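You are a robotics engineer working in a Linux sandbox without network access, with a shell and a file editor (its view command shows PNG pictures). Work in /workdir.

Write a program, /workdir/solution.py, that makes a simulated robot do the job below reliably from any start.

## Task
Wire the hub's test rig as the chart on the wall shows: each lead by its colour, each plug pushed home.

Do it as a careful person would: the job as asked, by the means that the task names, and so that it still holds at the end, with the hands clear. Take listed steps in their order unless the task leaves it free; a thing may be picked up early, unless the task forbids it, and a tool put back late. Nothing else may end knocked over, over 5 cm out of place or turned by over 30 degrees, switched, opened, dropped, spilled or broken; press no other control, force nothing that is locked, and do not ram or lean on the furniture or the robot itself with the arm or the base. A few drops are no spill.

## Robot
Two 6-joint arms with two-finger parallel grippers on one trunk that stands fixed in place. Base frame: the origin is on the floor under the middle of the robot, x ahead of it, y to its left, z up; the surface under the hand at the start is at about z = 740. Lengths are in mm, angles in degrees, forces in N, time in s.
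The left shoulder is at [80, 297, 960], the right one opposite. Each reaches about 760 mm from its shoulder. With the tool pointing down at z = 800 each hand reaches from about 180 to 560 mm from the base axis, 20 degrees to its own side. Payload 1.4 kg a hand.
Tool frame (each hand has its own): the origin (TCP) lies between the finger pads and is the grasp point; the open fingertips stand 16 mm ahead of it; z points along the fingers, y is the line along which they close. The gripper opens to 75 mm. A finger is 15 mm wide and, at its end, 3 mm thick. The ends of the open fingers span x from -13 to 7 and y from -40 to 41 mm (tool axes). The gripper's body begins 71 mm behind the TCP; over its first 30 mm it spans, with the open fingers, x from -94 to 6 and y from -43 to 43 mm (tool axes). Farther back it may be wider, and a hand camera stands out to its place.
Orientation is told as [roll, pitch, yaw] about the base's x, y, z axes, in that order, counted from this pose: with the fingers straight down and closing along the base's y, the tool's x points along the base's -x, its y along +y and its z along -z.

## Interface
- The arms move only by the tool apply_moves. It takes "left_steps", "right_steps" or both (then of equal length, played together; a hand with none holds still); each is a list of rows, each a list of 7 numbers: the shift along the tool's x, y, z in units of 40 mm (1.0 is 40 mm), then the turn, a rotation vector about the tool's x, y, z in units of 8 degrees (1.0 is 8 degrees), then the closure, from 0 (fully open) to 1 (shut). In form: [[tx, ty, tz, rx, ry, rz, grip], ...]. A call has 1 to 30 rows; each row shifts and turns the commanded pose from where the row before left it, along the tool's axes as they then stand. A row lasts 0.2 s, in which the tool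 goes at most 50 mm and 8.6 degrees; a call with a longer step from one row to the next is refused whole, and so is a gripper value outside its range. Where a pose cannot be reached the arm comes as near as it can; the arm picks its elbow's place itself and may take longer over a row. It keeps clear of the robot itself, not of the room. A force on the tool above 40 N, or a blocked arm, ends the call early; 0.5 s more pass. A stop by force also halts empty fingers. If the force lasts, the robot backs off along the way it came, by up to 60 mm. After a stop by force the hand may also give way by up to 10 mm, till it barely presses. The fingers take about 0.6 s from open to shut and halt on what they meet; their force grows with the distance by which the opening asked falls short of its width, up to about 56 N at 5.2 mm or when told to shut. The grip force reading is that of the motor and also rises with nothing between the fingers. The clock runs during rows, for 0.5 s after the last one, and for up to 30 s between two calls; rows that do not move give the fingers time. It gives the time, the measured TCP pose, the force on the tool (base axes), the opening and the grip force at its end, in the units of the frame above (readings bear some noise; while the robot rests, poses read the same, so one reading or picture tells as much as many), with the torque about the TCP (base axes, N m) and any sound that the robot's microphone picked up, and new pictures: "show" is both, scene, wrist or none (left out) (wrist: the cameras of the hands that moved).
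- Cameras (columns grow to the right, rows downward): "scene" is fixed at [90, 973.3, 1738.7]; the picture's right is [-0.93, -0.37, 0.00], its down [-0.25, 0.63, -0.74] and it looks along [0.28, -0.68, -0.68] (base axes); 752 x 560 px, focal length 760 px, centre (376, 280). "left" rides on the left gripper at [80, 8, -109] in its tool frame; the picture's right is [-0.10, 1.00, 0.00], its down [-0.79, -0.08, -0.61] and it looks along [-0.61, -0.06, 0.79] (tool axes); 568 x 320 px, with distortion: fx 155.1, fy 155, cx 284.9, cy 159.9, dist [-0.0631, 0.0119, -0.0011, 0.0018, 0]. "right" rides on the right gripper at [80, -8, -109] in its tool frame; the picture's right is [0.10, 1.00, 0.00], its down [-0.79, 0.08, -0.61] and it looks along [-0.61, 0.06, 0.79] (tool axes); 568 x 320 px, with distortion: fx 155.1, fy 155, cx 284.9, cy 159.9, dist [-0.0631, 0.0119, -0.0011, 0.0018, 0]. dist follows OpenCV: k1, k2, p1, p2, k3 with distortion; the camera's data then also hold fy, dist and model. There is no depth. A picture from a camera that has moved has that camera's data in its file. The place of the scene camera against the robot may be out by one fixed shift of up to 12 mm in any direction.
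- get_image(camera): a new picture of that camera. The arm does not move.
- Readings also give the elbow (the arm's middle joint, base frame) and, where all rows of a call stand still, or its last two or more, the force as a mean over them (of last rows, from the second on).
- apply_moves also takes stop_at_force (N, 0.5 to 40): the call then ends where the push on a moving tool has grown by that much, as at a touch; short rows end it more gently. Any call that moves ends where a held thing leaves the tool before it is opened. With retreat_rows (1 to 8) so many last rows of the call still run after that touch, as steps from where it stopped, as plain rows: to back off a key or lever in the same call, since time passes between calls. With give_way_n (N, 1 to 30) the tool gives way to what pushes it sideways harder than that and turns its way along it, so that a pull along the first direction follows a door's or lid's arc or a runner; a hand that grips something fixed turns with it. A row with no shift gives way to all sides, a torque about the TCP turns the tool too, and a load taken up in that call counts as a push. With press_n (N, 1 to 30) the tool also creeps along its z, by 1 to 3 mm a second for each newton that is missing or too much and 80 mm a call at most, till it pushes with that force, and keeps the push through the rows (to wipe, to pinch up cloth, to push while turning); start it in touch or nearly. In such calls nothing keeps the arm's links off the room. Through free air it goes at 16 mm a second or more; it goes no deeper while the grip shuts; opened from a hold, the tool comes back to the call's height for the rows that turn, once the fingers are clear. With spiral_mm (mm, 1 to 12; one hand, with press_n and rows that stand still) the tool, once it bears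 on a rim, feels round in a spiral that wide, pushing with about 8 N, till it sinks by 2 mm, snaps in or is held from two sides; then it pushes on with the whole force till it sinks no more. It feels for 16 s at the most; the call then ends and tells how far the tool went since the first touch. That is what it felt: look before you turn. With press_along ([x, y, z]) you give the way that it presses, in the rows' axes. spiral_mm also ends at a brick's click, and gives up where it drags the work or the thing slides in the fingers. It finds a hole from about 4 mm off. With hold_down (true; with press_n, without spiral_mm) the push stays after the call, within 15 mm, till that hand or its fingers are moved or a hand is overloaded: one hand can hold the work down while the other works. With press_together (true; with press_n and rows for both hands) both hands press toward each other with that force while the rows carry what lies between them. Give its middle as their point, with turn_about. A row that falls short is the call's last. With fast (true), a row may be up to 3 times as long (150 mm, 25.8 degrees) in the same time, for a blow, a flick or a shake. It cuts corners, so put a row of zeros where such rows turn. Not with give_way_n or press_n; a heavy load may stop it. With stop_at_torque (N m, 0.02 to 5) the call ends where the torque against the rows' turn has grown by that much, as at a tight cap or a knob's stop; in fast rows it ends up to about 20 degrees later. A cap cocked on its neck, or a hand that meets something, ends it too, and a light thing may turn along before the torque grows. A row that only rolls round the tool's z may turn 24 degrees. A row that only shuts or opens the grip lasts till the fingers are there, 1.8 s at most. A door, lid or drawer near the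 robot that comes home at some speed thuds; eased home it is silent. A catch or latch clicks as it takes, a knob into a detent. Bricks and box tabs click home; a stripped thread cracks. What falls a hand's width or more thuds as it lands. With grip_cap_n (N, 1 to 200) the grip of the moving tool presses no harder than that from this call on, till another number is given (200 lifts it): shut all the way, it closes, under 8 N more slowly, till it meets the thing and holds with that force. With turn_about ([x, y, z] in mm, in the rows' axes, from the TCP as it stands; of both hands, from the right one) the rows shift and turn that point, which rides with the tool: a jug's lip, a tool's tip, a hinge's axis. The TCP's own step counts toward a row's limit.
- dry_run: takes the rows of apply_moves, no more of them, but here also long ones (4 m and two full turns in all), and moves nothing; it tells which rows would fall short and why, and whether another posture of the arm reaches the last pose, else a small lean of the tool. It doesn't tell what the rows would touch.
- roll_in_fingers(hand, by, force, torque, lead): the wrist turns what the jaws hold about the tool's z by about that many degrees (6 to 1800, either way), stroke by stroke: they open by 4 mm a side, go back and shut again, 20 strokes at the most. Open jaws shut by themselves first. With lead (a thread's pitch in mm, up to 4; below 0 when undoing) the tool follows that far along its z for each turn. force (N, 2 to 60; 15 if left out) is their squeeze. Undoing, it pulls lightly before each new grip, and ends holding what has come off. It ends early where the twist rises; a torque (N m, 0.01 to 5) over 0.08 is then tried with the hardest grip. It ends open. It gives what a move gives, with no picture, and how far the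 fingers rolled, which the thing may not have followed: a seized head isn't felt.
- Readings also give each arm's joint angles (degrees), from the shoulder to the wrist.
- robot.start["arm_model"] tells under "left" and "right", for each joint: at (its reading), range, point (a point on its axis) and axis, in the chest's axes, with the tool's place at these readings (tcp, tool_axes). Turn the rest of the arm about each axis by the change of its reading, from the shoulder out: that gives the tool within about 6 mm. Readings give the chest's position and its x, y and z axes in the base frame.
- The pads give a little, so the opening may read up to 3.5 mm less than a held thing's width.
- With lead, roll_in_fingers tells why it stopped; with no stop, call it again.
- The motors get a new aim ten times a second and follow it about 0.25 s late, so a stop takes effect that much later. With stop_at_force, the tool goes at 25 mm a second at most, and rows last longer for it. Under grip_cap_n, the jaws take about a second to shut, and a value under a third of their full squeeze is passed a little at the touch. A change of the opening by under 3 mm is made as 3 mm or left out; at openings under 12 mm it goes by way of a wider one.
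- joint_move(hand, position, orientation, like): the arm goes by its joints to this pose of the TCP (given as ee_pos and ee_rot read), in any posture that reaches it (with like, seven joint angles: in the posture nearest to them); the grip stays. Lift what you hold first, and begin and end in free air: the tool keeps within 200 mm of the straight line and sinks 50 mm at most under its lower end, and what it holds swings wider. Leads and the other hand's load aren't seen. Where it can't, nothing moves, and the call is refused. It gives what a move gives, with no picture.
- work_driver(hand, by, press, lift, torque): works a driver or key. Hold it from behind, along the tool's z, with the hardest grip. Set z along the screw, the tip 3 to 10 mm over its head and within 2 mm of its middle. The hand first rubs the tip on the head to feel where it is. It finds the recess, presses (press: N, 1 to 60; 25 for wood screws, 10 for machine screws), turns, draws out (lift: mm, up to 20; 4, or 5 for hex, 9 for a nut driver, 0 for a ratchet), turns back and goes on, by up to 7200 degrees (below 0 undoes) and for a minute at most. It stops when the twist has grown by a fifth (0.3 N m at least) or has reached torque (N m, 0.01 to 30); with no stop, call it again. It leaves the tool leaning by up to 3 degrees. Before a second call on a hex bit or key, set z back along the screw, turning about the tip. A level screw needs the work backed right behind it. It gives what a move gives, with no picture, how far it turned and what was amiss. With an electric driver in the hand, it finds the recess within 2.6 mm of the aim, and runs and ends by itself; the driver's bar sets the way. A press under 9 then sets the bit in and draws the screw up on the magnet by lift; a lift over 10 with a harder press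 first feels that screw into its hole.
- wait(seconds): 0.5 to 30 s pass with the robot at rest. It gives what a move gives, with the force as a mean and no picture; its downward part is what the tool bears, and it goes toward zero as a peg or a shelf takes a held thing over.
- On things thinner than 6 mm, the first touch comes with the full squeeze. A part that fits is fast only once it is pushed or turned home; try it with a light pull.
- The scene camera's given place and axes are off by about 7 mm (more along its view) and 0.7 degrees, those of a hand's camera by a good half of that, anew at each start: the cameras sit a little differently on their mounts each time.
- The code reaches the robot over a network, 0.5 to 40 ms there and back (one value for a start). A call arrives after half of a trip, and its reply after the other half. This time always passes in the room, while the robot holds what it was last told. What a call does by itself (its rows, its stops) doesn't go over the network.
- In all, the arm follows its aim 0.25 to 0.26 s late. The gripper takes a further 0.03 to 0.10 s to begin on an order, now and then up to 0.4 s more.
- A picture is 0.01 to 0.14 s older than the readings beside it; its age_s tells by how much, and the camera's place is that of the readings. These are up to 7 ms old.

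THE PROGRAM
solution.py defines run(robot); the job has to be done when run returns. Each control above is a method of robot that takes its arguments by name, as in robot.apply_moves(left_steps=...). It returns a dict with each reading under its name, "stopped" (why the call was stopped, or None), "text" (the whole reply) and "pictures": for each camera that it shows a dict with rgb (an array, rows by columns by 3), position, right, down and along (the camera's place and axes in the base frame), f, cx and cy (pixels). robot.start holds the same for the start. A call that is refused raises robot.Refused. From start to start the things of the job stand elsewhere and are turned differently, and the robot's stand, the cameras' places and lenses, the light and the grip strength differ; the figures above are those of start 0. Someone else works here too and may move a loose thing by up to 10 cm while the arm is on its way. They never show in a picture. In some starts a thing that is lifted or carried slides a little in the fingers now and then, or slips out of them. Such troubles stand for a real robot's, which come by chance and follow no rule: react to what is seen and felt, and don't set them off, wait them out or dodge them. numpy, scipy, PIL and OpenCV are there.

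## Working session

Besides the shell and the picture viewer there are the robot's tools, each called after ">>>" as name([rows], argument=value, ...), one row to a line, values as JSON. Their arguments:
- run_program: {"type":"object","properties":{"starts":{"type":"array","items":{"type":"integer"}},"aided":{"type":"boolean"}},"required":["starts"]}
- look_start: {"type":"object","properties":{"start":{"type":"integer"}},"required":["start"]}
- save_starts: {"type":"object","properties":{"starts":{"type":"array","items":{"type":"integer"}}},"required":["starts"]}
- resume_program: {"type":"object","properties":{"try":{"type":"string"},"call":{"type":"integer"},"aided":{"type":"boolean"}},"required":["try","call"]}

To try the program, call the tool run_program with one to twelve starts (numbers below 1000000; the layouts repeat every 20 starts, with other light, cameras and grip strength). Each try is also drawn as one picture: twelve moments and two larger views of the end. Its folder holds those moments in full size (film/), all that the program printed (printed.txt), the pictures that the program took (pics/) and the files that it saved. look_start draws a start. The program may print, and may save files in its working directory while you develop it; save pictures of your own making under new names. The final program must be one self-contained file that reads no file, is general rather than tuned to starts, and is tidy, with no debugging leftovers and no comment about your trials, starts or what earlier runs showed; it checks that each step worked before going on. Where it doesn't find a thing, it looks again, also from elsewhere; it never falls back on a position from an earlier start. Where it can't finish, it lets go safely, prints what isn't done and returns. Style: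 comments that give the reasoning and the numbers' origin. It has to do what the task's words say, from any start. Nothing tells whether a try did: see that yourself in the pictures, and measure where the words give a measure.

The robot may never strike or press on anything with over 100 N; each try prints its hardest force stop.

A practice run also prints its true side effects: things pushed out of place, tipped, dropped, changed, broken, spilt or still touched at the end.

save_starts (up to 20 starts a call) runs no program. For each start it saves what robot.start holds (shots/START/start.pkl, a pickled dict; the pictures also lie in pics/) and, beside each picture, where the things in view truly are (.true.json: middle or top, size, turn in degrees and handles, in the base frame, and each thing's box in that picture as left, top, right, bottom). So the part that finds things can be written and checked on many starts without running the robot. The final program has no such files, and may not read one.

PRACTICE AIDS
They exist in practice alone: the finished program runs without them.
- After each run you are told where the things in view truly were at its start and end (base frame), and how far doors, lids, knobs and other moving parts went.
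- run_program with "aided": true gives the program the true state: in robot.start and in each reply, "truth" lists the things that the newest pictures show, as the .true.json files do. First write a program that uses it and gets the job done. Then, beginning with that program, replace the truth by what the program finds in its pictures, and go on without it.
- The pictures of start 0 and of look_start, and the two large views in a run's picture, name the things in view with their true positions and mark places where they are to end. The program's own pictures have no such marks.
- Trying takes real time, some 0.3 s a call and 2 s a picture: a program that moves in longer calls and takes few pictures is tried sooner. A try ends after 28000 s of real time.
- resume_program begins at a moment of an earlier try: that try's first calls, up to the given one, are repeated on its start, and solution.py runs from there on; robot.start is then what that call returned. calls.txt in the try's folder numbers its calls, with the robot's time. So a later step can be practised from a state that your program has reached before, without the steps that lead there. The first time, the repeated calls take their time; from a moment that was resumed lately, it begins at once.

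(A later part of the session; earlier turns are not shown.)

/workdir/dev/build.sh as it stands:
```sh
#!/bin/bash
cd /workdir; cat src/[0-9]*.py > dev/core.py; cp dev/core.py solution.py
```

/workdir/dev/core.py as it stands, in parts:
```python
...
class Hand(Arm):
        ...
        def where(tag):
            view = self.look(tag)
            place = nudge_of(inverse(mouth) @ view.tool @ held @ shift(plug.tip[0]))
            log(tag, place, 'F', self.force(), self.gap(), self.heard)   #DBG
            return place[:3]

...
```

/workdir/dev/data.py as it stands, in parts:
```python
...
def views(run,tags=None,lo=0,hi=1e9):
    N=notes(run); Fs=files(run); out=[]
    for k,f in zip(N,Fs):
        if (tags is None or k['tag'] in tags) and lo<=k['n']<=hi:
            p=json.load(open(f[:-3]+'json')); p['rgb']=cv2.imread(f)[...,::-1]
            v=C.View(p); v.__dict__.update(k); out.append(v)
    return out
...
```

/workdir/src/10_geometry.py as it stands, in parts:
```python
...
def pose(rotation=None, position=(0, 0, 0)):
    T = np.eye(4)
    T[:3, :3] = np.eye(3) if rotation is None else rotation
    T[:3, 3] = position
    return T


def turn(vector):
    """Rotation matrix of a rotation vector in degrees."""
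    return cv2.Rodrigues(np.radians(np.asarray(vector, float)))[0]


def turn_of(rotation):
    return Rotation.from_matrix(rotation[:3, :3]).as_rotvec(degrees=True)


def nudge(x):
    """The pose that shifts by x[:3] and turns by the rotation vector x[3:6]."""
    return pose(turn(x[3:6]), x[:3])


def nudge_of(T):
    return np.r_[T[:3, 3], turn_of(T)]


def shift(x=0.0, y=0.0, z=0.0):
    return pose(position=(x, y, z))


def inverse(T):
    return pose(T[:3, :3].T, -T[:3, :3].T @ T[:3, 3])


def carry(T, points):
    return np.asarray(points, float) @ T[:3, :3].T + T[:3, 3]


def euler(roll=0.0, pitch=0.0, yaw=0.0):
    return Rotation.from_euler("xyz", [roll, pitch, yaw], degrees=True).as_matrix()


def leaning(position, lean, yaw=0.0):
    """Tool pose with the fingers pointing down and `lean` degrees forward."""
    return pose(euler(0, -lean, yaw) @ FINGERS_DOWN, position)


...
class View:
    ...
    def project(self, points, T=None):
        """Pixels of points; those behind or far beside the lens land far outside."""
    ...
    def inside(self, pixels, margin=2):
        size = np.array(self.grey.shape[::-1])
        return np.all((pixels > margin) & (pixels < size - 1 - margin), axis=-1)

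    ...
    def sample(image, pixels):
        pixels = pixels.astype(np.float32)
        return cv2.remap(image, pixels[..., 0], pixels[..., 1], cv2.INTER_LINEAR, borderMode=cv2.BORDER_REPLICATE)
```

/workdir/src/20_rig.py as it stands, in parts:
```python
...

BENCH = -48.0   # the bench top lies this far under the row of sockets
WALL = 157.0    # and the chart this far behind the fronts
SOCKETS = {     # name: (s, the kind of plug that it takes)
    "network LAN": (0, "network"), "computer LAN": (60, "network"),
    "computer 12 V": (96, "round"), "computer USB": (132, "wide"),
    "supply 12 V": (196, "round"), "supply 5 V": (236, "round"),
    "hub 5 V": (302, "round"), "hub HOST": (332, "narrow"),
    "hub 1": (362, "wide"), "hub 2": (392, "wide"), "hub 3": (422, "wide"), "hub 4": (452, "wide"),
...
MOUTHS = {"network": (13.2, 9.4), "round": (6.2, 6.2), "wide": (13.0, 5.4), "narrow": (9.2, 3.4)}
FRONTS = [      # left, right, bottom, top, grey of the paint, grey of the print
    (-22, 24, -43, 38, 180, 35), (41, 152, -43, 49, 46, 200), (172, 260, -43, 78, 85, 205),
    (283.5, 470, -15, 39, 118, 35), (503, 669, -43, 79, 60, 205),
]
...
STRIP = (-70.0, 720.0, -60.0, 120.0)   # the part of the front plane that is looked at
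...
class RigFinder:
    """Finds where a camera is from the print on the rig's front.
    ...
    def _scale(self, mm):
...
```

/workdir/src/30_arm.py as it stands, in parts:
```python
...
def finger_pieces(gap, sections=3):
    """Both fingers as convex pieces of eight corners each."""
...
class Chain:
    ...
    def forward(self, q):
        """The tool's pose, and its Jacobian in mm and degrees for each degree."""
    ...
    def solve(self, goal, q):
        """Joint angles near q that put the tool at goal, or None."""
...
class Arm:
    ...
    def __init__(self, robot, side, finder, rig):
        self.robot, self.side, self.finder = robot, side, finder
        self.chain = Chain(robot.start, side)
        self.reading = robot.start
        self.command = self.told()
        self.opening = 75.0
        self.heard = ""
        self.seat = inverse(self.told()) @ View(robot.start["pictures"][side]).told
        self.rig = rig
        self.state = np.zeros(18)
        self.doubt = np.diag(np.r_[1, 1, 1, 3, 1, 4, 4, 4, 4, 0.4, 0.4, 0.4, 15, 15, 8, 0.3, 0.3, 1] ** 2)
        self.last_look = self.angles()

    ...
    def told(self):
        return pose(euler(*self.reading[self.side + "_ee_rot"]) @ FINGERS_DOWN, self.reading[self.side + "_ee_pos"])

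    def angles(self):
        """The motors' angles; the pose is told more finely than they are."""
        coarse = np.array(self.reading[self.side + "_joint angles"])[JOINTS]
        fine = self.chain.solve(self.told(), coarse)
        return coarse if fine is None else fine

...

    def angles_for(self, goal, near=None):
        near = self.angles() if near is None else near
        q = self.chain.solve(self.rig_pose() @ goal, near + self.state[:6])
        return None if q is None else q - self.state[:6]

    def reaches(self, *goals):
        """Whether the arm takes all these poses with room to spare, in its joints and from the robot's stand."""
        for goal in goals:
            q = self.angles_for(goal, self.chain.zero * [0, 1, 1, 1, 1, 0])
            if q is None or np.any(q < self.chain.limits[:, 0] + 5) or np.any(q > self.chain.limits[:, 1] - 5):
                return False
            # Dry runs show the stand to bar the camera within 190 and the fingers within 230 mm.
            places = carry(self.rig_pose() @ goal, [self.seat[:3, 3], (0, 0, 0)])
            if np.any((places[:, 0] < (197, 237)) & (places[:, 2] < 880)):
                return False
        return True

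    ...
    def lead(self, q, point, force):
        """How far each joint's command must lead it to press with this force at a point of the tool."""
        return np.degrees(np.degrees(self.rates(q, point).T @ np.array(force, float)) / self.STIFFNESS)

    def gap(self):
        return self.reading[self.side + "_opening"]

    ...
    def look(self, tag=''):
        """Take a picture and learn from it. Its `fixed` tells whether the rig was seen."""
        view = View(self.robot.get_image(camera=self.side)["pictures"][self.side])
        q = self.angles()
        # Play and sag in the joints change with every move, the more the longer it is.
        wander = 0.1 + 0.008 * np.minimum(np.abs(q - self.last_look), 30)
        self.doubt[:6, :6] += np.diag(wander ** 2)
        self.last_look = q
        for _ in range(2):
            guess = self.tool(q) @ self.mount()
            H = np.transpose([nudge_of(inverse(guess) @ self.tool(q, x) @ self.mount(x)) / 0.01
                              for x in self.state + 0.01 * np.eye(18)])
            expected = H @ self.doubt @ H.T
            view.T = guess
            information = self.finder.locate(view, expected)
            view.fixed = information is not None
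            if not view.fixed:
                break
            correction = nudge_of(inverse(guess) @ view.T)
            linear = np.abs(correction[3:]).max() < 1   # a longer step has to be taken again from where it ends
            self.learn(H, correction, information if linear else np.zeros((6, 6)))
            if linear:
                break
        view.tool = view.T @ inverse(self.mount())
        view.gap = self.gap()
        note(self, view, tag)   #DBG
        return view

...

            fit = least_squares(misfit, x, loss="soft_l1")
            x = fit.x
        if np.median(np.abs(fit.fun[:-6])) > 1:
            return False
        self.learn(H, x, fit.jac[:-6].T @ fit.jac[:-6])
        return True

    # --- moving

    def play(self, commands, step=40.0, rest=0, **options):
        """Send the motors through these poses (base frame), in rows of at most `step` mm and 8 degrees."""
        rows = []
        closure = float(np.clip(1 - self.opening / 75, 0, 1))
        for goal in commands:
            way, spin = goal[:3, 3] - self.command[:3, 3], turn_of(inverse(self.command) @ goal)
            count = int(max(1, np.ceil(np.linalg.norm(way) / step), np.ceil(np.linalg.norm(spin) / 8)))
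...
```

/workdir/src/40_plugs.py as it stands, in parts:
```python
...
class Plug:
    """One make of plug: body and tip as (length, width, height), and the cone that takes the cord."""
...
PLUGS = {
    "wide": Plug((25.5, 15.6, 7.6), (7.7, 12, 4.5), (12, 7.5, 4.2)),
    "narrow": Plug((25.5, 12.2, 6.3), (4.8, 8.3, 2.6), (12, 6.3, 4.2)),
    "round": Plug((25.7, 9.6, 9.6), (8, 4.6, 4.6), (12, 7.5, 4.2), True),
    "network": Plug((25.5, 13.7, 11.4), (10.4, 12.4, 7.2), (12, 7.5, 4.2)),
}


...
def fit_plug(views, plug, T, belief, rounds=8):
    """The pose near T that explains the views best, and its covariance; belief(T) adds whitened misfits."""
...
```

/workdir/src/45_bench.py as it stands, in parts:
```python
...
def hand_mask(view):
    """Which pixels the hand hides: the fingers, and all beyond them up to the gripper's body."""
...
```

```bash
cd /workdir; python3 - <<'E'
s=open('src/20_rig.py').read()
s=s.replace("BENCH = -48.0   #","BENCH = -47.4   #")
open('src/20_rig.py','w').write(s)

s=open('src/30_arm.py').read()
s=s[:s.index("    # --- moving")]
s=s.replace('''        self.heard = ""
''','''        self.heard = ""
        self.rows = []
        self.bound_for = self.angles()
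''')
s=s.replace('''    def angles_for(self, goal, near=None):
        near = self.angles() if near is None else near
        q =''','''    def angles_for(self, goal, near=None):
        near = self.chain.zero * [0, 1, 1, 1, 1, 0] if near is None else near
        q =''')
s=s.replace('''            q = self.angles_for(goal, self.chain.zero * [0, 1, 1, 1, 1, 0])
            if q is None or np.any(q < self.chain.limits[:, 0] + 5) or np.any(q > self.chain.limits[:, 1] - 5):
                return False''','''            q = self.angles_for(goal)
            if q is None or np.any(q < self.chain.limits[:, 0] + [5, 5, 30, 5, 5, 5]):   # nor with a straight elbow
                return False
            if np.any(q > self.chain.limits[:, 1] - 5):
                return False''')
s=s.replace('''        """Take a picture and learn from it. Its `fixed` tells whether the rig was seen."""
''','''        """End the moves, take a picture and learn from it. Its `fixed` tells whether the rig was seen."""
        self.go()
''')
s+='''    # --- moving: rows are gathered, and played by go() or look()

    def send(self, posture, step=45.0):
        """Add rows, of at most `step` mm and 8 degrees, that take the motors' command to this posture."""
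        goal = self.chain.forward(posture)[0]
        way, spin = goal[:3, 3] - self.command[:3, 3], turn_of(inverse(self.command) @ goal)
        count = int(max(1, np.ceil(np.linalg.norm(way) / step), np.ceil(np.linalg.norm(spin) / 8)))
        for k in range(count):
            axes = self.command[:3, :3] @ turn(spin * k / count)
            self.rows.append([*(axes.T @ way / count / 40), *(spin / count / 8), 1 - self.opening / 75])
        self.command = goal

    def pause(self, rows=1):
        self.rows += [[0.0] * 6 + [1 - self.opening / 75]] * rows

    def grip(self, opening):
        self.opening = opening
        self.pause(2)

    def move(self, *goals, step=45.0):
        """Go through these poses, leading each joint by its lag."""
        for goal in goals:
            q, aim = self.bound_for, self.angles_for(goal)
            if aim is None:
                continue
            if abs(aim[5] - q[5]) > 90:   # the shorter way round might run into the wrist's stop
                halfway = pose(self.tool((q + aim) / 2)[:3, :3], (self.tool(q)[:3, 3] + goal[:3, 3]) / 2)
                between = self.angles_for(halfway, (q + aim) / 2)
                self.send((q + aim) / 2 if between is None else between, step)
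            self.send(aim + self.LAG * np.clip((aim - q) / 0.3, -1, 1), step)
            self.bound_for = aim

    def travel(self, goal, height=32.0, step=45.0):
        """Go to a pose by way of a height that clears the plugs and their cords."""
        ends = (self.tool(self.bound_for), goal)
        self.move(*[shift(z=height - T[2, 3]) @ T for T in ends if T[2, 3] < height - 8], goal, step=step)

    def go(self):
        """Play the rows. Returns whether all of them ran."""
        rows, self.rows = np.array(self.rows).tolist(), []
        whole = True
        while rows and whole:
            self.reading = self.robot.apply_moves(**{self.side + "_steps": rows[:30]})
            self.heard += self.reading.get("heard", "")
            rows = rows[30:]
            whole = not self.reading["stopped"] and "out of reach" not in self.reading["text"]
        if not whole:
            log("halt", self.side, odd(self.reading))   #DBG
            self.regain()
        self.bound_for = self.angles()
        return whole

    def regain(self):
        """After a halt the commanded pose is unknown; a joint move to where the tool stands sets it anew."""
        self.command = self.told()
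        try:
            self.reading = self.robot.joint_move(hand=self.side, position=self.reading[self.side + "_ee_pos"],
                                                 orientation=self.reading[self.side + "_ee_rot"],
                                                 like=self.reading[self.side + "_joint angles"])
        except self.robot.Refused as refusal:
            print("The %s arm goes on from its measured pose: %s" % (self.side, refusal))

    def commanded(self):
        return self.chain.solve(self.command, self.angles())


'''
open('src/30_arm.py','w').write(s)

s=open('src/40_plugs.py').read()
s=s.replace('''    "network": Plug((25.5, 13.7, 11.4), (10.4, 12.4, 7.2), (12, 7.5, 4.2)),
}
''','''    "network": Plug((25.5, 13.7, 11.8), (10.4, 12.4, 7.2), (12, 7.5, 4.2)),
}
ON_SIDE = {kind: Plug(*[(length, height, width) for length, width, height in (plug.body, plug.tip)], plug.cone)
           for kind, plug in PLUGS.items() if not plug.round}
''')
open('src/40_plugs.py','w').write(s)

s=open('src/45_bench.py').read()
s+='''def on_top(upper, lower):
    """How many pixels of one lead's share lie in gaps of another's, as they do where it passes over."""
    disc = cv2.getStructuringElement(cv2.MORPH_ELLIPSE, (11, 11))
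    lower = np.minimum(2 * lower, 1).astype(np.float32)
    return float(((cv2.morphologyEx(lower, cv2.MORPH_CLOSE, disc) - lower) * upper).sum())


'''
open('src/45_bench.py','w').write(s)
E
cat > src/50_hand.py <<'E'
# ------------------------------------------------------------ handling a plug

LEAN = 40.0     # leaning so far, the gripper's body clears the tall boxes and its camera the bench
BODY = -13.2    # where the fingertips' middle takes a plug: on its body, 7 mm clear of the box when it is home
FACE = -1.8     # where a tip that misses its socket comes to rest
CAPTURE = 1.2   # a socket's chamfer takes a tip that lands this far off
SQUASH = 0.9    # in a full grip the opening reads this much less than the width held


def grasp_of(plug, lean=LEAN, station=BODY, reverse=False):
    """The tool's pose in the frame of a lying plug: fingertips on the bench, `station` mm along the plug."""
    sin, cos = np.sin(np.radians(lean)), np.cos(np.radians(lean))
    tool = leaning([-16 * sin, 0, 16 * cos + 6.2 * sin - plug.body[2] / 2], lean)
    return pose(euler(yaw=180 * reverse), (station, 0, 0)) @ tool


def hand_points(gap):
    """Points all over the fingers and the gripper's body, in the tool frame."""
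    pieces = finger_pieces(gap, 4) + finger_pieces(0, 3)
    pieces.append(np.array([(x, y, z) for z in (-71, -101) for x in (-94, 6) for y in (-43, 43)], float))
    parts = np.linspace(0, 1, 7)[:, None, None, None]
    return np.concatenate([(parts * p + (1 - parts) * p[:, None]).reshape(-1, 3) for p in pieces])


def is_clear(tool, gap, seated):
    """Whether the hand can come straight down to this pose without meeting the boxes or the seated plugs."""
    x, y, z = carry(tool, hand_points(gap)).T
    for left, right, _, top, *_ in FRONTS:
        if np.any((x > -3.5) & (-y > left - 4) & (-y < right + 4) & (z < top + 5)):
            return False
    for s, kind in (SOCKETS[name] for name in seated):
        half = np.where(x > -29, PLUGS[kind].body[1] / 2 + 2, 4.5)
        if np.any((x > -42) & (np.abs(y + s) < half) & (z < 7)):
            return False
    return True


def from_hand(view):
    """The same picture with its camera's pose in the tool frame."""
    seen = copy.copy(view)
    seen.T, seen.tool = inverse(view.tool) @ view.T, np.eye(4)
    return seen


class Hole:
    """What is known of where a socket lies as seen from the held plug: a chance for each offset (y, z)."""

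    def __init__(self, spread):
        self.offsets = np.stack(np.meshgrid(*[np.arange(-4, 4.01, 0.25)] * 2), -1).reshape(-1, 2)
        self.chances = (1 + ((self.offsets / spread) ** 2).sum(1) / 4) ** -3

    def taken(self, landing):
        return 0.92 / (1 + np.exp((np.abs(self.offsets - landing).max(1) - CAPTURE) / 0.15))

    def chance(self, landing):
        return self.chances @ self.taken(landing) / self.chances.sum()

    def best(self):
        return max(self.offsets, key=self.chance)

    def missed(self, landing):
        self.chances = self.chances * (1 - self.taken(landing))


class Hand(Arm):
    """An arm that can take a plug, push it into a socket or lay it down."""

    def take(self, goal, opening, height):
        """Come down on a thing of this height and shut the fingers. Returns a picture, or None if they stay too high.

        The fingers open only just above the thing, so that they part the cords hanging over it.
        """
        self.opening = 2
        self.travel(shift(z=height + 14) @ goal)
        self.look('above')
        self.move(shift(z=height + 4) @ goal, step=12)
        self.grip(opening)
        for depth in (1.0, 3.5):
            self.move(shift(z=-depth) @ goal, step=3.5)
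            high = self.look('down').tool[2, 3] - goal[2, 3]
            log('down', nudge_of(inverse(goal) @ self.tool())[3:], self.tool()[:3, 3] - goal[:3, 3], self.force())   #DBG
            if high < 1.0:
                break
        if high > 2.2:
            return None
        self.grip(0)
        return self.look('shut')

    def let_go(self, width):
        """Open the fingers a little and draw them out upwards."""
        self.grip(width + 8)
        here = self.tool(self.bound_for)
        self.move(here @ shift(z=-12), step=12)
        self.move(shift(z=20) @ here @ shift(z=-25))

    def lay_down(self, goal, width):
        self.travel(shift(z=14) @ goal, min(10, goal[2, 3] + 40), step=30)
        self.look('lay')
        self.move(goal, step=5)
        self.go()
        self.let_go(width + 4)

    def landing(self, q, tip, x):
        """The posture in which a swing of the wrist alone brings the tip to the plane x, and where it meets it."""
        for _ in range(3):
            q = q + self.WRIST_PITCH * (x - carry(self.tool(q), tip)[0]) / self.rates(q, tip)[0, 3]
        return q, carry(self.tool(q), tip)

    def stand_off(self, target, tip):
        """Come down to 6 mm before `target`, so that a swing of the wrist will land the tool there.

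        The shoulder sticks and slips by millimetres, so it makes one steady
        move, repeated if it ends too far out. The rest is left to aim().
        """
        spot = carry(target, tip)
        stance = self.tool(self.landing(self.angles_for(target), tip, spot[0] - 6)[0])
        for again in range(3):
            if again:
                self.move(stance @ shift(z=-14))
            self.move(stance @ shift(z=self.overshoot - 5), step=15)
            self.move(stance @ shift(z=self.overshoot), step=3)
            view = self.look('standoff')
            short = carry(inverse(view.tool), stance[:3, 3])[2]
            self.overshoot += 0.5 * np.clip(short, -2, 2)
            log('short', short, self.overshoot)   #DBG
            if abs(short) < 1.3:
                break
        return view

    def aim(self, spot, tip):
        """Step the elbow and the wrist's yaw until the swing lands on the spot. Returns the miss that is left."""
        for k in range(4):
            q = self.angles()
            touch, lands = self.landing(q, tip, spot[0])
            miss, rates = spot - lands, self.rates(touch, tip)
            log('miss', miss[1:])   #DBG
            if np.abs(miss).max() < 0.35 + 0.1 * k:
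                break
            step = np.r_[0, 0, np.linalg.solve(rates[:, 2:5], miss), 0]
            if abs(step[2]) > 3:   # more would tilt the plug by as many degrees
                break
            if abs(step[2]) < 0.45:
                step = np.r_[0, 0, 0, 0, np.linalg.solve(rates[:2, 3:5], miss[:2])[1], 0]
            else:
                step[3] += (self.landing(touch, tip, spot[0] - 6)[0] - q)[3]
            command = self.commanded()
            moved = np.abs(step) > 0.08
            stuck = np.sign(step) * (command - q) + 0.06 if k else 0   # it has not moved under this lead yet
            command[moved] = (q + 0.85 * step + np.sign(step) * np.maximum(0.8 * self.LAG, stuck))[moved]
            self.send(command, 5)
            self.go()
        return miss

    def pressing(self, q, tip, force):
        """The command that, in posture q, pushes the tip straight ahead with this force, friction overcome."""
        ahead = self.angles_for(shift(1) @ self.tool(q), q) - q
        friction = self.LAG * np.clip(ahead / 0.03, -1, 1) * np.clip(force / 8, -1, 1)
        return q + self.lead(q, tip, (force, 0, -self.droop * force)) + friction

    def plug_in(self, kind, held, socket, sure):
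        """Push the held plug home. `held` is its pose in the tool frame, `sure` whether that is well known."""
        plug = PLUGS[kind]
        mouth = shift(y=-SOCKETS[socket][0])
        self.droop = np.random.choice([0, 0.07, 0.14]); log('TRY', socket.replace(' ', '_'), kind, self.droop)   #DBG

        def target(offset=(0, 0), x=FACE):
            return mouth @ shift(x - plug.tip[0], *offset) @ inverse(held)

        def feel(tag):
            view = self.look(tag)
            log(tag, nudge_of(inverse(mouth) @ view.tool @ held @ shift(plug.tip[0])), 'F', self.force(), self.gap(), self.heard)   #DBG
            return carry(inverse(mouth) @ view.tool, tip)

        tip = carry(held, [plug.tip[0], 0, 0])
        self.travel(shift(-16, 0, 20) @ target(), step=35)
        self.look('far')
        view = self.stand_off(target(), tip)
        if abs(self.gap() + SQUASH - plug.body[1]) > 0.9:
            return False
        seen = fit_plug([from_hand(view)], plug, held, near(held, [2, 0.5, 2.5, 0.5, 5, 1]))[0]
        slid = nudge_of(inverse(held) @ seen)
        log('slid', slid, carry(inverse(held) @ seen, [plug.tip[0], 0, 0])[2])   #DBG
        if abs(slid[4]) > 14 or abs(slid[2]) > 4:
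            return False
        sure = sure and abs(slid[2]) < 1.8 and abs(slid[4]) < 6
        held = held @ nudge(slid * ([0, 0.6, 0.35, 0, 0.25, 0.5] if sure else 1))
        tip = carry(held, [plug.tip[0], 0, 0])
        hole, face = Hole((0.5, 0.6 if sure else 1.0)), FACE
        for attempt in range(7):
            offset = hole.best()
            spot = carry(mouth, [face + 0.2, *offset])
            if np.abs(self.aim(spot, tip)).max() > 1.0:
                self.move(self.tool() @ shift(z=-14))
                self.stand_off(target(offset, face), tip)
                self.aim(spot, tip)
            # The touch: the wrist swings on until it would press with 2.5 N.
            start, command = self.angles(), self.commanded()
            touch = self.landing(start, tip, face)[0]
            command[3:] = start[3:]
            command[3] = touch[3] + self.lead(touch, tip, (2.5, 0, 0))[3] + self.LAG[3] * np.sign(touch[3] - start[3])
            self.heard = ""
            self.send(command, 5)
            first = feel('touch')
            if not -6 < first[0] < 2.5:
                return False
            if hole.chance(first[1:]) > 0.4 * hole.chance(offset):
                # A push of 12 N leaves a tip that the chamfer has taken about a millimetre deeper.
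                self.send(self.pressing(self.angles(), tip, 12), 22)
                self.pause()
                self.send(command, 45)
                second = feel('probe')
                if second[0] - first[0] > 0.55 or second[0] > 0.8:
                    return self.push_home(tip, target(offset, plug.tip[0]), feel)
                hole.missed(second[1:])
                face = np.clip(second[0], -4.5, 0.5)
            q = self.angles()
            back = self.landing(q, tip, first[0] - 6)[0]
            self.send(back + self.LAG * np.sign(back - q), 6)
            self.look('back')
        return False

    def push_home(self, tip, home, feel):
        """Push until the catch snaps, which takes up to 20 N.

        The command runs some 200 mm ahead of the soft arm for that. It comes
        back within the same call, or the arm would be taken to be blocked.
        """
        for force in (22, 27):
            q = self.angles_for(shift(0.6 * (home[0, 3] - self.tool()[0, 3])) @ self.tool(), self.angles())
            self.send(self.pressing(q, tip, force), 25)
            self.pause(2)
            self.send(self.pressing(q, tip, 1.5), 45)
            place = feel('push')
            if "snap" in self.heard:
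                return True
            if abs(place[2]) > 3.5 or self.tool()[0, 3] > home[0, 3] + 2:   # the plug has given way in the fingers
                break
        return False

    def withdraw(self):
        """Draw a plug that did not go home out of its socket again."""
        q = self.angles()
        self.send(self.pressing(q, np.zeros(3), -6), 15)
        self.bound_for = q
        self.move(shift(-28) @ self.tool(), step=25)


E
python3 - <<'E'
s=open('/workdir/src/50_hand.py').read()
s=s.replace('''    def take(self, goal, opening, height):''','''    overshoot = 0.0   # how far beyond its stance the tool has to be sent; learnt as it goes
    droop = 0.07

    def take(self, goal, opening, height):''')
open('/workdir/src/50_hand.py','w').write(s)
E
cd dev; ./build.sh; cat > insp.py <<'E'
from data import *
np.set_printoptions(precision=1)
F=C.RigFinder()
def mouth_seen(v,name):
    s,kind=C.SOCKETS[name]; plane,drawing=F._scale(0.6)
    w,h=np.array(C.MOUTHS[kind])/2+3.5
    u0,u1=int((s-w-C.STRIP[0])/.6),int((s+w-C.STRIP[0])/.6)+2; v0,v1=int((C.STRIP[3]-h)/.6),int((C.STRIP[3]+h)/.6)+2
    px=v.project(plane[v0-1:v1+1,u0-1:u1+1])
    if not v.inside(px).all() or v.sample(C.hand_mask(v),px).max()>.1: return np.nan
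    return cv2.matchTemplate(v.sample(v.grey,px),drawing[v0:v1,u0:u1],cv2.TM_CCOEFF_NORMED).max()
for run,lo,hi,names in (('015_start4',850,900,list(C.SOCKETS)[:6]),('015_start1',860,880,list(C.SOCKETS)[:6]),('015_start4',555,570,list(C.SOCKETS)[6:]),('015_start7',545,556,list(C.SOCKETS)[6:]),('015_start1',438,450,list(C.SOCKETS)[6:])):
    V=views(run,['scan','hover'],lo,hi)
    if not V: V=views(run,['scan'],lo-60,hi)[-4:]
    print(run,[v.n for v in V])
    for n in names:
        s,kind=C.SOCKETS[n]; home=C.shift(-.3,-s,0); W=[v for v in V if np.linalg.norm(v.T[:3,3]-home[:3,3])<290]
        X,cov,P=C.fit_plug(W,C.PLUGS[kind],home,C.near(home,[4,1,1,2,4,4])) if W else (home,np.eye(6),[])
        print('  %-14s'%n,np.array([mouth_seen(v,n) for v in W]),C.nudge_of(C.inverse(home)@X),np.sqrt(cov.diagonal())[[0,4,5]])
E
python3 insp.py
```

```text
015_start4 [885, 887, 889, 891, 893, 895]
  network LAN    [1. 1. 1. 1.] [-0.6 -0.4 -0.7  0.3 11.7 12.5] [0.7 0.8 1. ]
  computer LAN   [nan -0. nan nan -0.] [-0.6  0.6 -0.4  1.2 -1.6  0.8] [0.3 0.6 0.4]
  computer 12 V  [-0.2 -0.2  nan -0.2] [ 7.7  0.1  1.4  0.  -0.6 -1.1] [1.2 1.5 1.2]
  computer USB   [nan 0.8 nan nan] [-2.5 -0.8  0.1  0.   4.   1.2] [1.1 1.6 1.5]
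  supply 12 V    [nan 0.5 0.5 nan] [ 0.3  0.3  0.7 -0.4  1.6  1.6] [0.7 1.1 1.1]
  supply 5 V     [-0.1 -0.  -0.1  nan] [-1.8  0.2  0.9 -0.  -1.9  1.2] [0.6 0.9 0.7]
015_start1 [863, 865, 867, 869, 871, 873]
  network LAN    [1. 1. 1.] [ 3.  -0.2 -2.4  3.  10.1 14.1] [1.  0.7 1.2]
  computer LAN   [-0.1  nan  nan  0. ] [-0.1  0.2 -0.3 -0.4 -1.7  0.2] [0.3 0.5 0.5]
  computer 12 V  [-0.2  nan  nan -0.2] [ 2.6 -0.6  1.3  0.1  0.4 -2.1] [0.9 1.4 1. ]
  computer USB   [0.1 0.1 nan nan] [-0.1 -0.1  0.4 -0.9 -1.8  0.2] [0.5 0.8 0.6]
  supply 12 V    [nan  1.  1. nan] [ 1.6  0.1  0.2  0.1  6.7 -0.7] [1.5 2.  1.7]
  supply 5 V     [nan 0.9 0.9 nan] [-6.8 -0.4 -0.1 -0.1  6.9 -5.2] [0.8 0.9 0.9]
015_start4 [556, 558, 560, 562, 564, 566]
  hub 5 V        [nan  1.  1. nan  1.] [-3.5  1.7  0.  -0.2  2.3  8.1] [0.8 1.2 0.9]
  hub HOST       [ 1.  1. nan nan] [-5.8  0.4  0.5  0.3  2.5  1.4] [0.5 0.5 0.7]
  hub 1          [nan nan 0.4 0.5 nan] [-3.1  0.1 -0.7  0.9 -5.6  4.8] [0.3 0.5 0.4]
  hub 2          [nan nan  1.  1. nan] [ 0.1  1.4  0.5  1.  -4.6  3.6] [0.7 1.2 0.8]
  hub 3          [nan 0.5 0.4 nan] [-0.8  0.4 -0.2  1.1 -0.1 -0.3] [0.4 0.6 0.6]
  hub 4          [0.3 0.3 0.4 0.2] [-2.9  1.2  0.5 -0.6 -4.9  0.9] [0.3 0.5 0.6]
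  tester A       [0.8 0.8] [-2.6 -0.7  0.3 -1.1  3.2 -0.7] [1.  1.  1.7]
  tester B       [0. 0.] [ 0.2  0.   0.3  1.3 -2.3  0.1] [0.6 0.7 1.1]
  tester C       [] [0. 0. 0. 0. 0. 0.] [1. 1. 1.]
  tester D       [] [0. 0. 0. 0. 0. 0.] [1. 1. 1.]
015_start7 [546, 548, 550, 552, 554, 556]
  hub 5 V        [ 1.  1. nan nan] [-0.6  1.1  0.3 -0.   0.2  4. ] [1.1 1.5 1. ]
  hub HOST       [ 1.  1. nan nan] [-3.1  1.   0.5 -0.4  4.   1.8] [0.9 0.9 1.2]
  hub 1          [nan 0.4 0.4 nan] [-3.9  0.2  0.2  1.9  1.4 11. ] [0.4 0.6 0.6]
  hub 2          [nan nan 0.3 0.4 nan] [-3.  -0.5 -0.2  1.3  4.5  9. ] [0.5 0.7 0.7]
  hub 3          [0.4 0.4 0.5 0.2] [-2.   0.9  0.6  2.3 -5.3  2.7] [0.4 0.6 0.6]
  hub 4          [1. 1. 1. 1.] [ 2.6  2.5 -0.1  0.3 -2.8 -0.8] [0.8 1.2 1.2]
  tester A       [-0.   0.1] [-0.4  0.8  0.9  0.5  1.5  0.6] [0.5 0.5 0.8]
  tester B       [0.8] [ 0.1  0.3 -0.2 -0.3  1.   0.5] [1.1 1.7 2.3]
  tester C       [] [0. 0. 0. 0. 0. 0.] [1. 1. 1.]
  tester D       [] [0. 0. 0. 0. 0. 0.] [1. 1. 1.]
015_start1 [440, 442, 444, 446, 448, 450]
  hub 5 V        [ 1. nan nan  1.] [-4.4  0.7 -0.2  0.1  1.9  3.8] [0.9 1.3 1. ]
  hub HOST       [ 1.  1. nan  1.] [-4.8  0.2 -0.5  0.2  2.7  2.9] [0.4 0.5 0.7]
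  hub 1          [0.5 0.4 0.5 nan] [-1.4 -0.2 -0.4  1.1 -1.3  9.8] [0.3 0.6 0.4]
  hub 2          [nan 0.3 0.2 nan] [ 1.  -0.  -0.8  2.5  0.8  0.3] [0.4 0.6 0.4]
  hub 3          [nan  1.  1. nan] [-7.5  0.4 -0.2 -1.2  4.2 -2.7] [0.5 0.5 0.6]
  hub 4          [1. 1. 1. 1.] [-0.3  1.1 -1.1 -0.4 -0.7 -1.5] [0.8 1.1 1.1]
  tester A       [-0.  0.] [-1.2  1.2  0.9  2.3 -0.5  0.5] [0.5 0.6 0.8]
  tester B       [0.  0.1] [-3.4 -0.7  0.4  0.9  2.6 14. ] [0.4 0.5 1. ]
  tester C       [0. 0.] [-1.5  1.5  0.9  0.5 -2.1  1.5] [0.4 0.6 0.9]
  tester D       [] [0. 0. 0. 0. 0. 0.] [1. 1. 1.]
```

```bash
cd /workdir && ls -la src dev && cat dev/build.sh && cat src/05_debug.py src/10_geometry.py dev/dbg.py
```

```text
dev:
total 77256
drwxr-xr-x 3 agent agent     4096 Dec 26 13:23 .
drwxr-xr-x 8 agent agent     4096 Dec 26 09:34 ..
drwxr-xr-x 2 agent agent     4096 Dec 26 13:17 __pycache__
-rw-r--r-- 1 agent agent   924761 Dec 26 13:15 a.png
-rw-r--r-- 1 agent agent  8388848 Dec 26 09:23 ba.pkl
-rw-r--r-- 1 agent agent     5430 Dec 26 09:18 ba.py
-rwxr-xr-x 1 agent agent       85 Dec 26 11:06 build.sh
-rw-r--r-- 1 agent agent    60902 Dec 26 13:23 core.py
-rw-r--r-- 1 agent agent     1519 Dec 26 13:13 data.py
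-rw-r--r-- 1 agent agent     1353 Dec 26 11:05 dbg.py
-rw-r--r-- 1 agent agent     2819 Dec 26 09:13 drv.py
-rw-r--r-- 1 agent agent     4209 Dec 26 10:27 exp.py
-rw-r--r-- 1 agent agent     3587 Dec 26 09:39 fitf.py
-rw-r--r-- 1 agent agent     1874 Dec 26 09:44 fitp.py
-rw-r--r-- 1 agent agent     2665 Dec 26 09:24 fitw.py
-rw-r--r-- 1 agent agent     1402 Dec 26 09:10 geo.py
-rw-r--r-- 1 agent agent      856 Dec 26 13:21 inh.py
-rw-r--r-- 1 agent agent     1264 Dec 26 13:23 insp.py
-rw-r--r-- 1 agent agent 37138826 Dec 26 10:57 maps.pkl
-rw-r--r-- 1 agent agent      688 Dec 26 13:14 maps.py
-rw-r--r-- 1 agent agent     1947 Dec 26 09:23 meas.py
-rw-r--r-- 1 agent agent      852 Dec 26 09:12 mont.py
-rw-r--r-- 1 agent agent     1098 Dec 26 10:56 mos.py
-rw-r--r-- 1 agent agent      656 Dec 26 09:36 rec.py
-rw-r--r-- 1 agent agent  2483629 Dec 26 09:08 sc0.png
-rw-r--r-- 1 agent agent  2492734 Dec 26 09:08 sc12.png
-rw-r--r-- 1 agent agent  2619702 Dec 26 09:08 sc16.png
-rw-r--r-- 1 agent agent  2577011 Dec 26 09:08 sc4.png
-rw-r--r-- 1 agent agent  2576337 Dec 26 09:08 sc8.png
-rw-r--r-- 1 agent agent      541 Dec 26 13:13 show.py
-rw-r--r-- 1 agent agent     1286 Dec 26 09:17 sid.py
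-rw-r--r-- 1 agent agent     1179 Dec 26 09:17 sid2.py
-rw-r--r-- 1 agent agent      869 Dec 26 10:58 t1.py
-rw-r--r-- 1 agent agent   629014 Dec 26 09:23 tex.png
-rw-r--r-- 1 agent agent 19084966 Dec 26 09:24 tex2.pkl
-rw-r--r-- 1 agent agent      853 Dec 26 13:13 tries.py

src:
total 84
drwxr-xr-x 2 agent agent  4096 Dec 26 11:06 .
drwxr-xr-x 8 agent agent  4096 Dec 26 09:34 ..
-rw-r--r-- 1 agent agent   106 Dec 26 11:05 05_debug.py
-rw-r--r-- 1 agent agent  3975 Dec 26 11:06 10_geometry.py
-rw-r--r-- 1 agent agent 10115 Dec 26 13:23 20_rig.py
-rw-r--r-- 1 agent agent 14651 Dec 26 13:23 30_arm.py
-rw-r--r-- 1 agent agent  8821 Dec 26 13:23 40_plugs.py
-rw-r--r-- 1 agent agent  6951 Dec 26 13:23 45_bench.py
-rw-r--r-- 1 agent agent 11484 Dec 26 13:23 50_hand.py
-rw-r--r-- 1 agent agent  4799 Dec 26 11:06 60_job.py
#!/bin/bash
cd /workdir; cat src/[0-9]*.py > dev/core.py; cp dev/core.py solution.py
import sys; sys.path.insert(0,'/workdir/dev')   #DBG
from dbg import log, note, odd, record, truth   #DBG
import copy

import cv2
import numpy as np
from PIL import Image, ImageDraw, ImageFont
from scipy.optimize import least_squares
from scipy.spatial.transform import Rotation

# ------------------------------------------------------------------ geometry
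# Poses are 4 x 4 matrices, lengths are mm and angles degrees. The "rig frame"
# has its origin in the middle of the first socket, x into the boxes' common
# front, y to the left and z up.

FINGERS_DOWN = np.diag([-1.0, 1.0, -1.0])


def pose(rotation=None, position=(0, 0, 0)):
    T = np.eye(4)
    T[:3, :3] = np.eye(3) if rotation is None else rotation
    T[:3, 3] = position
    return T


def turn(vector):
    """Rotation matrix of a rotation vector in degrees."""
    return cv2.Rodrigues(np.radians(np.asarray(vector, float)))[0]


def turn_of(rotation):
    return Rotation.from_matrix(rotation[:3, :3]).as_rotvec(degrees=True)


def nudge(x):
    """The pose that shifts by x[:3] and turns by the rotation vector x[3:6]."""
    return pose(turn(x[3:6]), x[:3])


def nudge_of(T):
    return np.r_[T[:3, 3], turn_of(T)]


def shift(x=0.0, y=0.0, z=0.0):
    return pose(position=(x, y, z))


def inverse(T):
    return pose(T[:3, :3].T, -T[:3, :3].T @ T[:3, 3])


def carry(T, points):
    return np.asarray(points, float) @ T[:3, :3].T + T[:3, 3]


def euler(roll=0.0, pitch=0.0, yaw=0.0):
    return Rotation.from_euler("xyz", [roll, pitch, yaw], degrees=True).as_matrix()


def leaning(position, lean, yaw=0.0):
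    """Tool pose with the fingers pointing down and `lean` degrees forward."""
    return pose(euler(0, -lean, yaw) @ FINGERS_DOWN, position)


def heading(T):
    """Which way a pose's x axis points, seen from above."""
    return np.degrees(np.arctan2(T[1, 0], T[0, 0]))


def blur(image, sigma):
    return cv2.GaussianBlur(image, (0, 0), sigma)


class View:
    """A picture together with its lens and the pose T of its camera."""

    def __init__(self, picture):
        self.rgb = picture["rgb"].astype(np.float32)
        self.grey = self.rgb @ np.float32([0.4, 0.45, 0.15])
        self.focal = np.array([picture["f"], picture.get("fy", picture["f"])], float)
        self.centre = np.array([picture["cx"], picture["cy"]], float)
        self.dist = np.array(picture.get("dist", np.zeros(5)), float)
        axes = np.array([picture[k] for k in ("right", "down", "along")], float).T
        self.told = pose(Rotation.from_matrix(axes).as_matrix(), picture["position"])
        self.T = self.told

    def project(self, points, T=None):
        """Pixels of points; those behind or far beside the lens land far outside."""
        T = self.T if T is None else T
        q = (np.asarray(points, float) - T[:3, 3]) @ T[:3, :3]
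        depth = np.maximum(q[..., 2], 1e-3)
        x, y = np.clip(q[..., 0] / depth, -4, 4), np.clip(q[..., 1] / depth, -4, 4)
        k1, k2, p1, p2, k3 = self.dist
        r2 = x * x + y * y
        k = 1 + r2 * (k1 + r2 * (k2 + r2 * k3))
        u = x * k + 2 * p1 * x * y + p2 * (r2 + 2 * x * x)
        v = y * k + 2 * p2 * x * y + p1 * (r2 + 2 * y * y)
        return np.stack([u, v], -1) * self.focal + self.centre

    def rays(self, pixels):
        matrix = np.array([[self.focal[0], 0, self.centre[0]], [0, self.focal[1], self.centre[1]], [0, 0, 1]])
        flat = cv2.undistortPoints(np.asarray(pixels, float).reshape(-1, 1, 2), matrix, self.dist)[:, 0]
        return np.c_[flat, np.ones(len(flat))] @ self.T[:3, :3].T

    def on_level(self, pixels, z):
        rays = self.rays(pixels)
        return self.T[:3, 3] + rays * ((z - self.T[2, 3]) / rays[:, 2])[:, None]

    def inside(self, pixels, margin=2):
        size = np.array(self.grey.shape[::-1])
        return np.all((pixels > margin) & (pixels < size - 1 - margin), axis=-1)

    @staticmethod
    def sample(image, pixels):
        pixels = pixels.astype(np.float32)
        return cv2.remap(image, pixels[..., 0], pixels[..., 1], cv2.INTER_LINEAR, borderMode=cv2.BORDER_REPLICATE)


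import pickle, numpy as np, time
np.set_printoptions(precision=2,suppress=True,linewidth=200)
R=None; out=None
def fmt(x):
    if isinstance(x,(float,np.floating)): return '%.2f'%x
    if isinstance(x,(list,tuple)): return '('+' '.join(map(fmt,x))+')'
    return str(x)
def log(*a):
    if out: print(R.n,*map(fmt,a),file=out,flush=True)
def odd(r): return [l for l in r['text'].split('\n') if not l.startswith(('left_','right_','chest','time','left j','right j','stops so'))]
def dump(x): pickle.dump(x,R.f); R.f.flush()
def note(a,v,tag):
    dump(dict(n=R.n,tag=tag,side=a.side,T=v.T,tool=v.tool,fixed=v.fixed,marks=getattr(v,'landmarks',0),state=a.state.copy(),gap=v.gap,mount=a.mount(),rig=a.rig_pose(),q=a.angles(),truth=R.truth))
def truth(word):
    return [(t['name'].split()[1],t['centre'],t['yaw']+90,t.get('tilt')) for t in (R.truth or []) if word in t['name'] and 'plug' in t['name']]
class Recorder:
    def __init__(s,robot):
        s._r=robot; s.start=robot.start; s.Refused=robot.Refused; s.n=0; s.truth=robot.start.get('truth'); s.f=open('notes.pkl','wb')
    def __getattr__(s,name):
        def f(**kw):
            s.n+=1; r=getattr(s._r,name)(**kw)
            if r.get('truth'): s.truth=r['truth']
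            return r
        return f
def record(robot):
    global R,out
    R=Recorder(robot); out=open('out.txt','w'); return R
```

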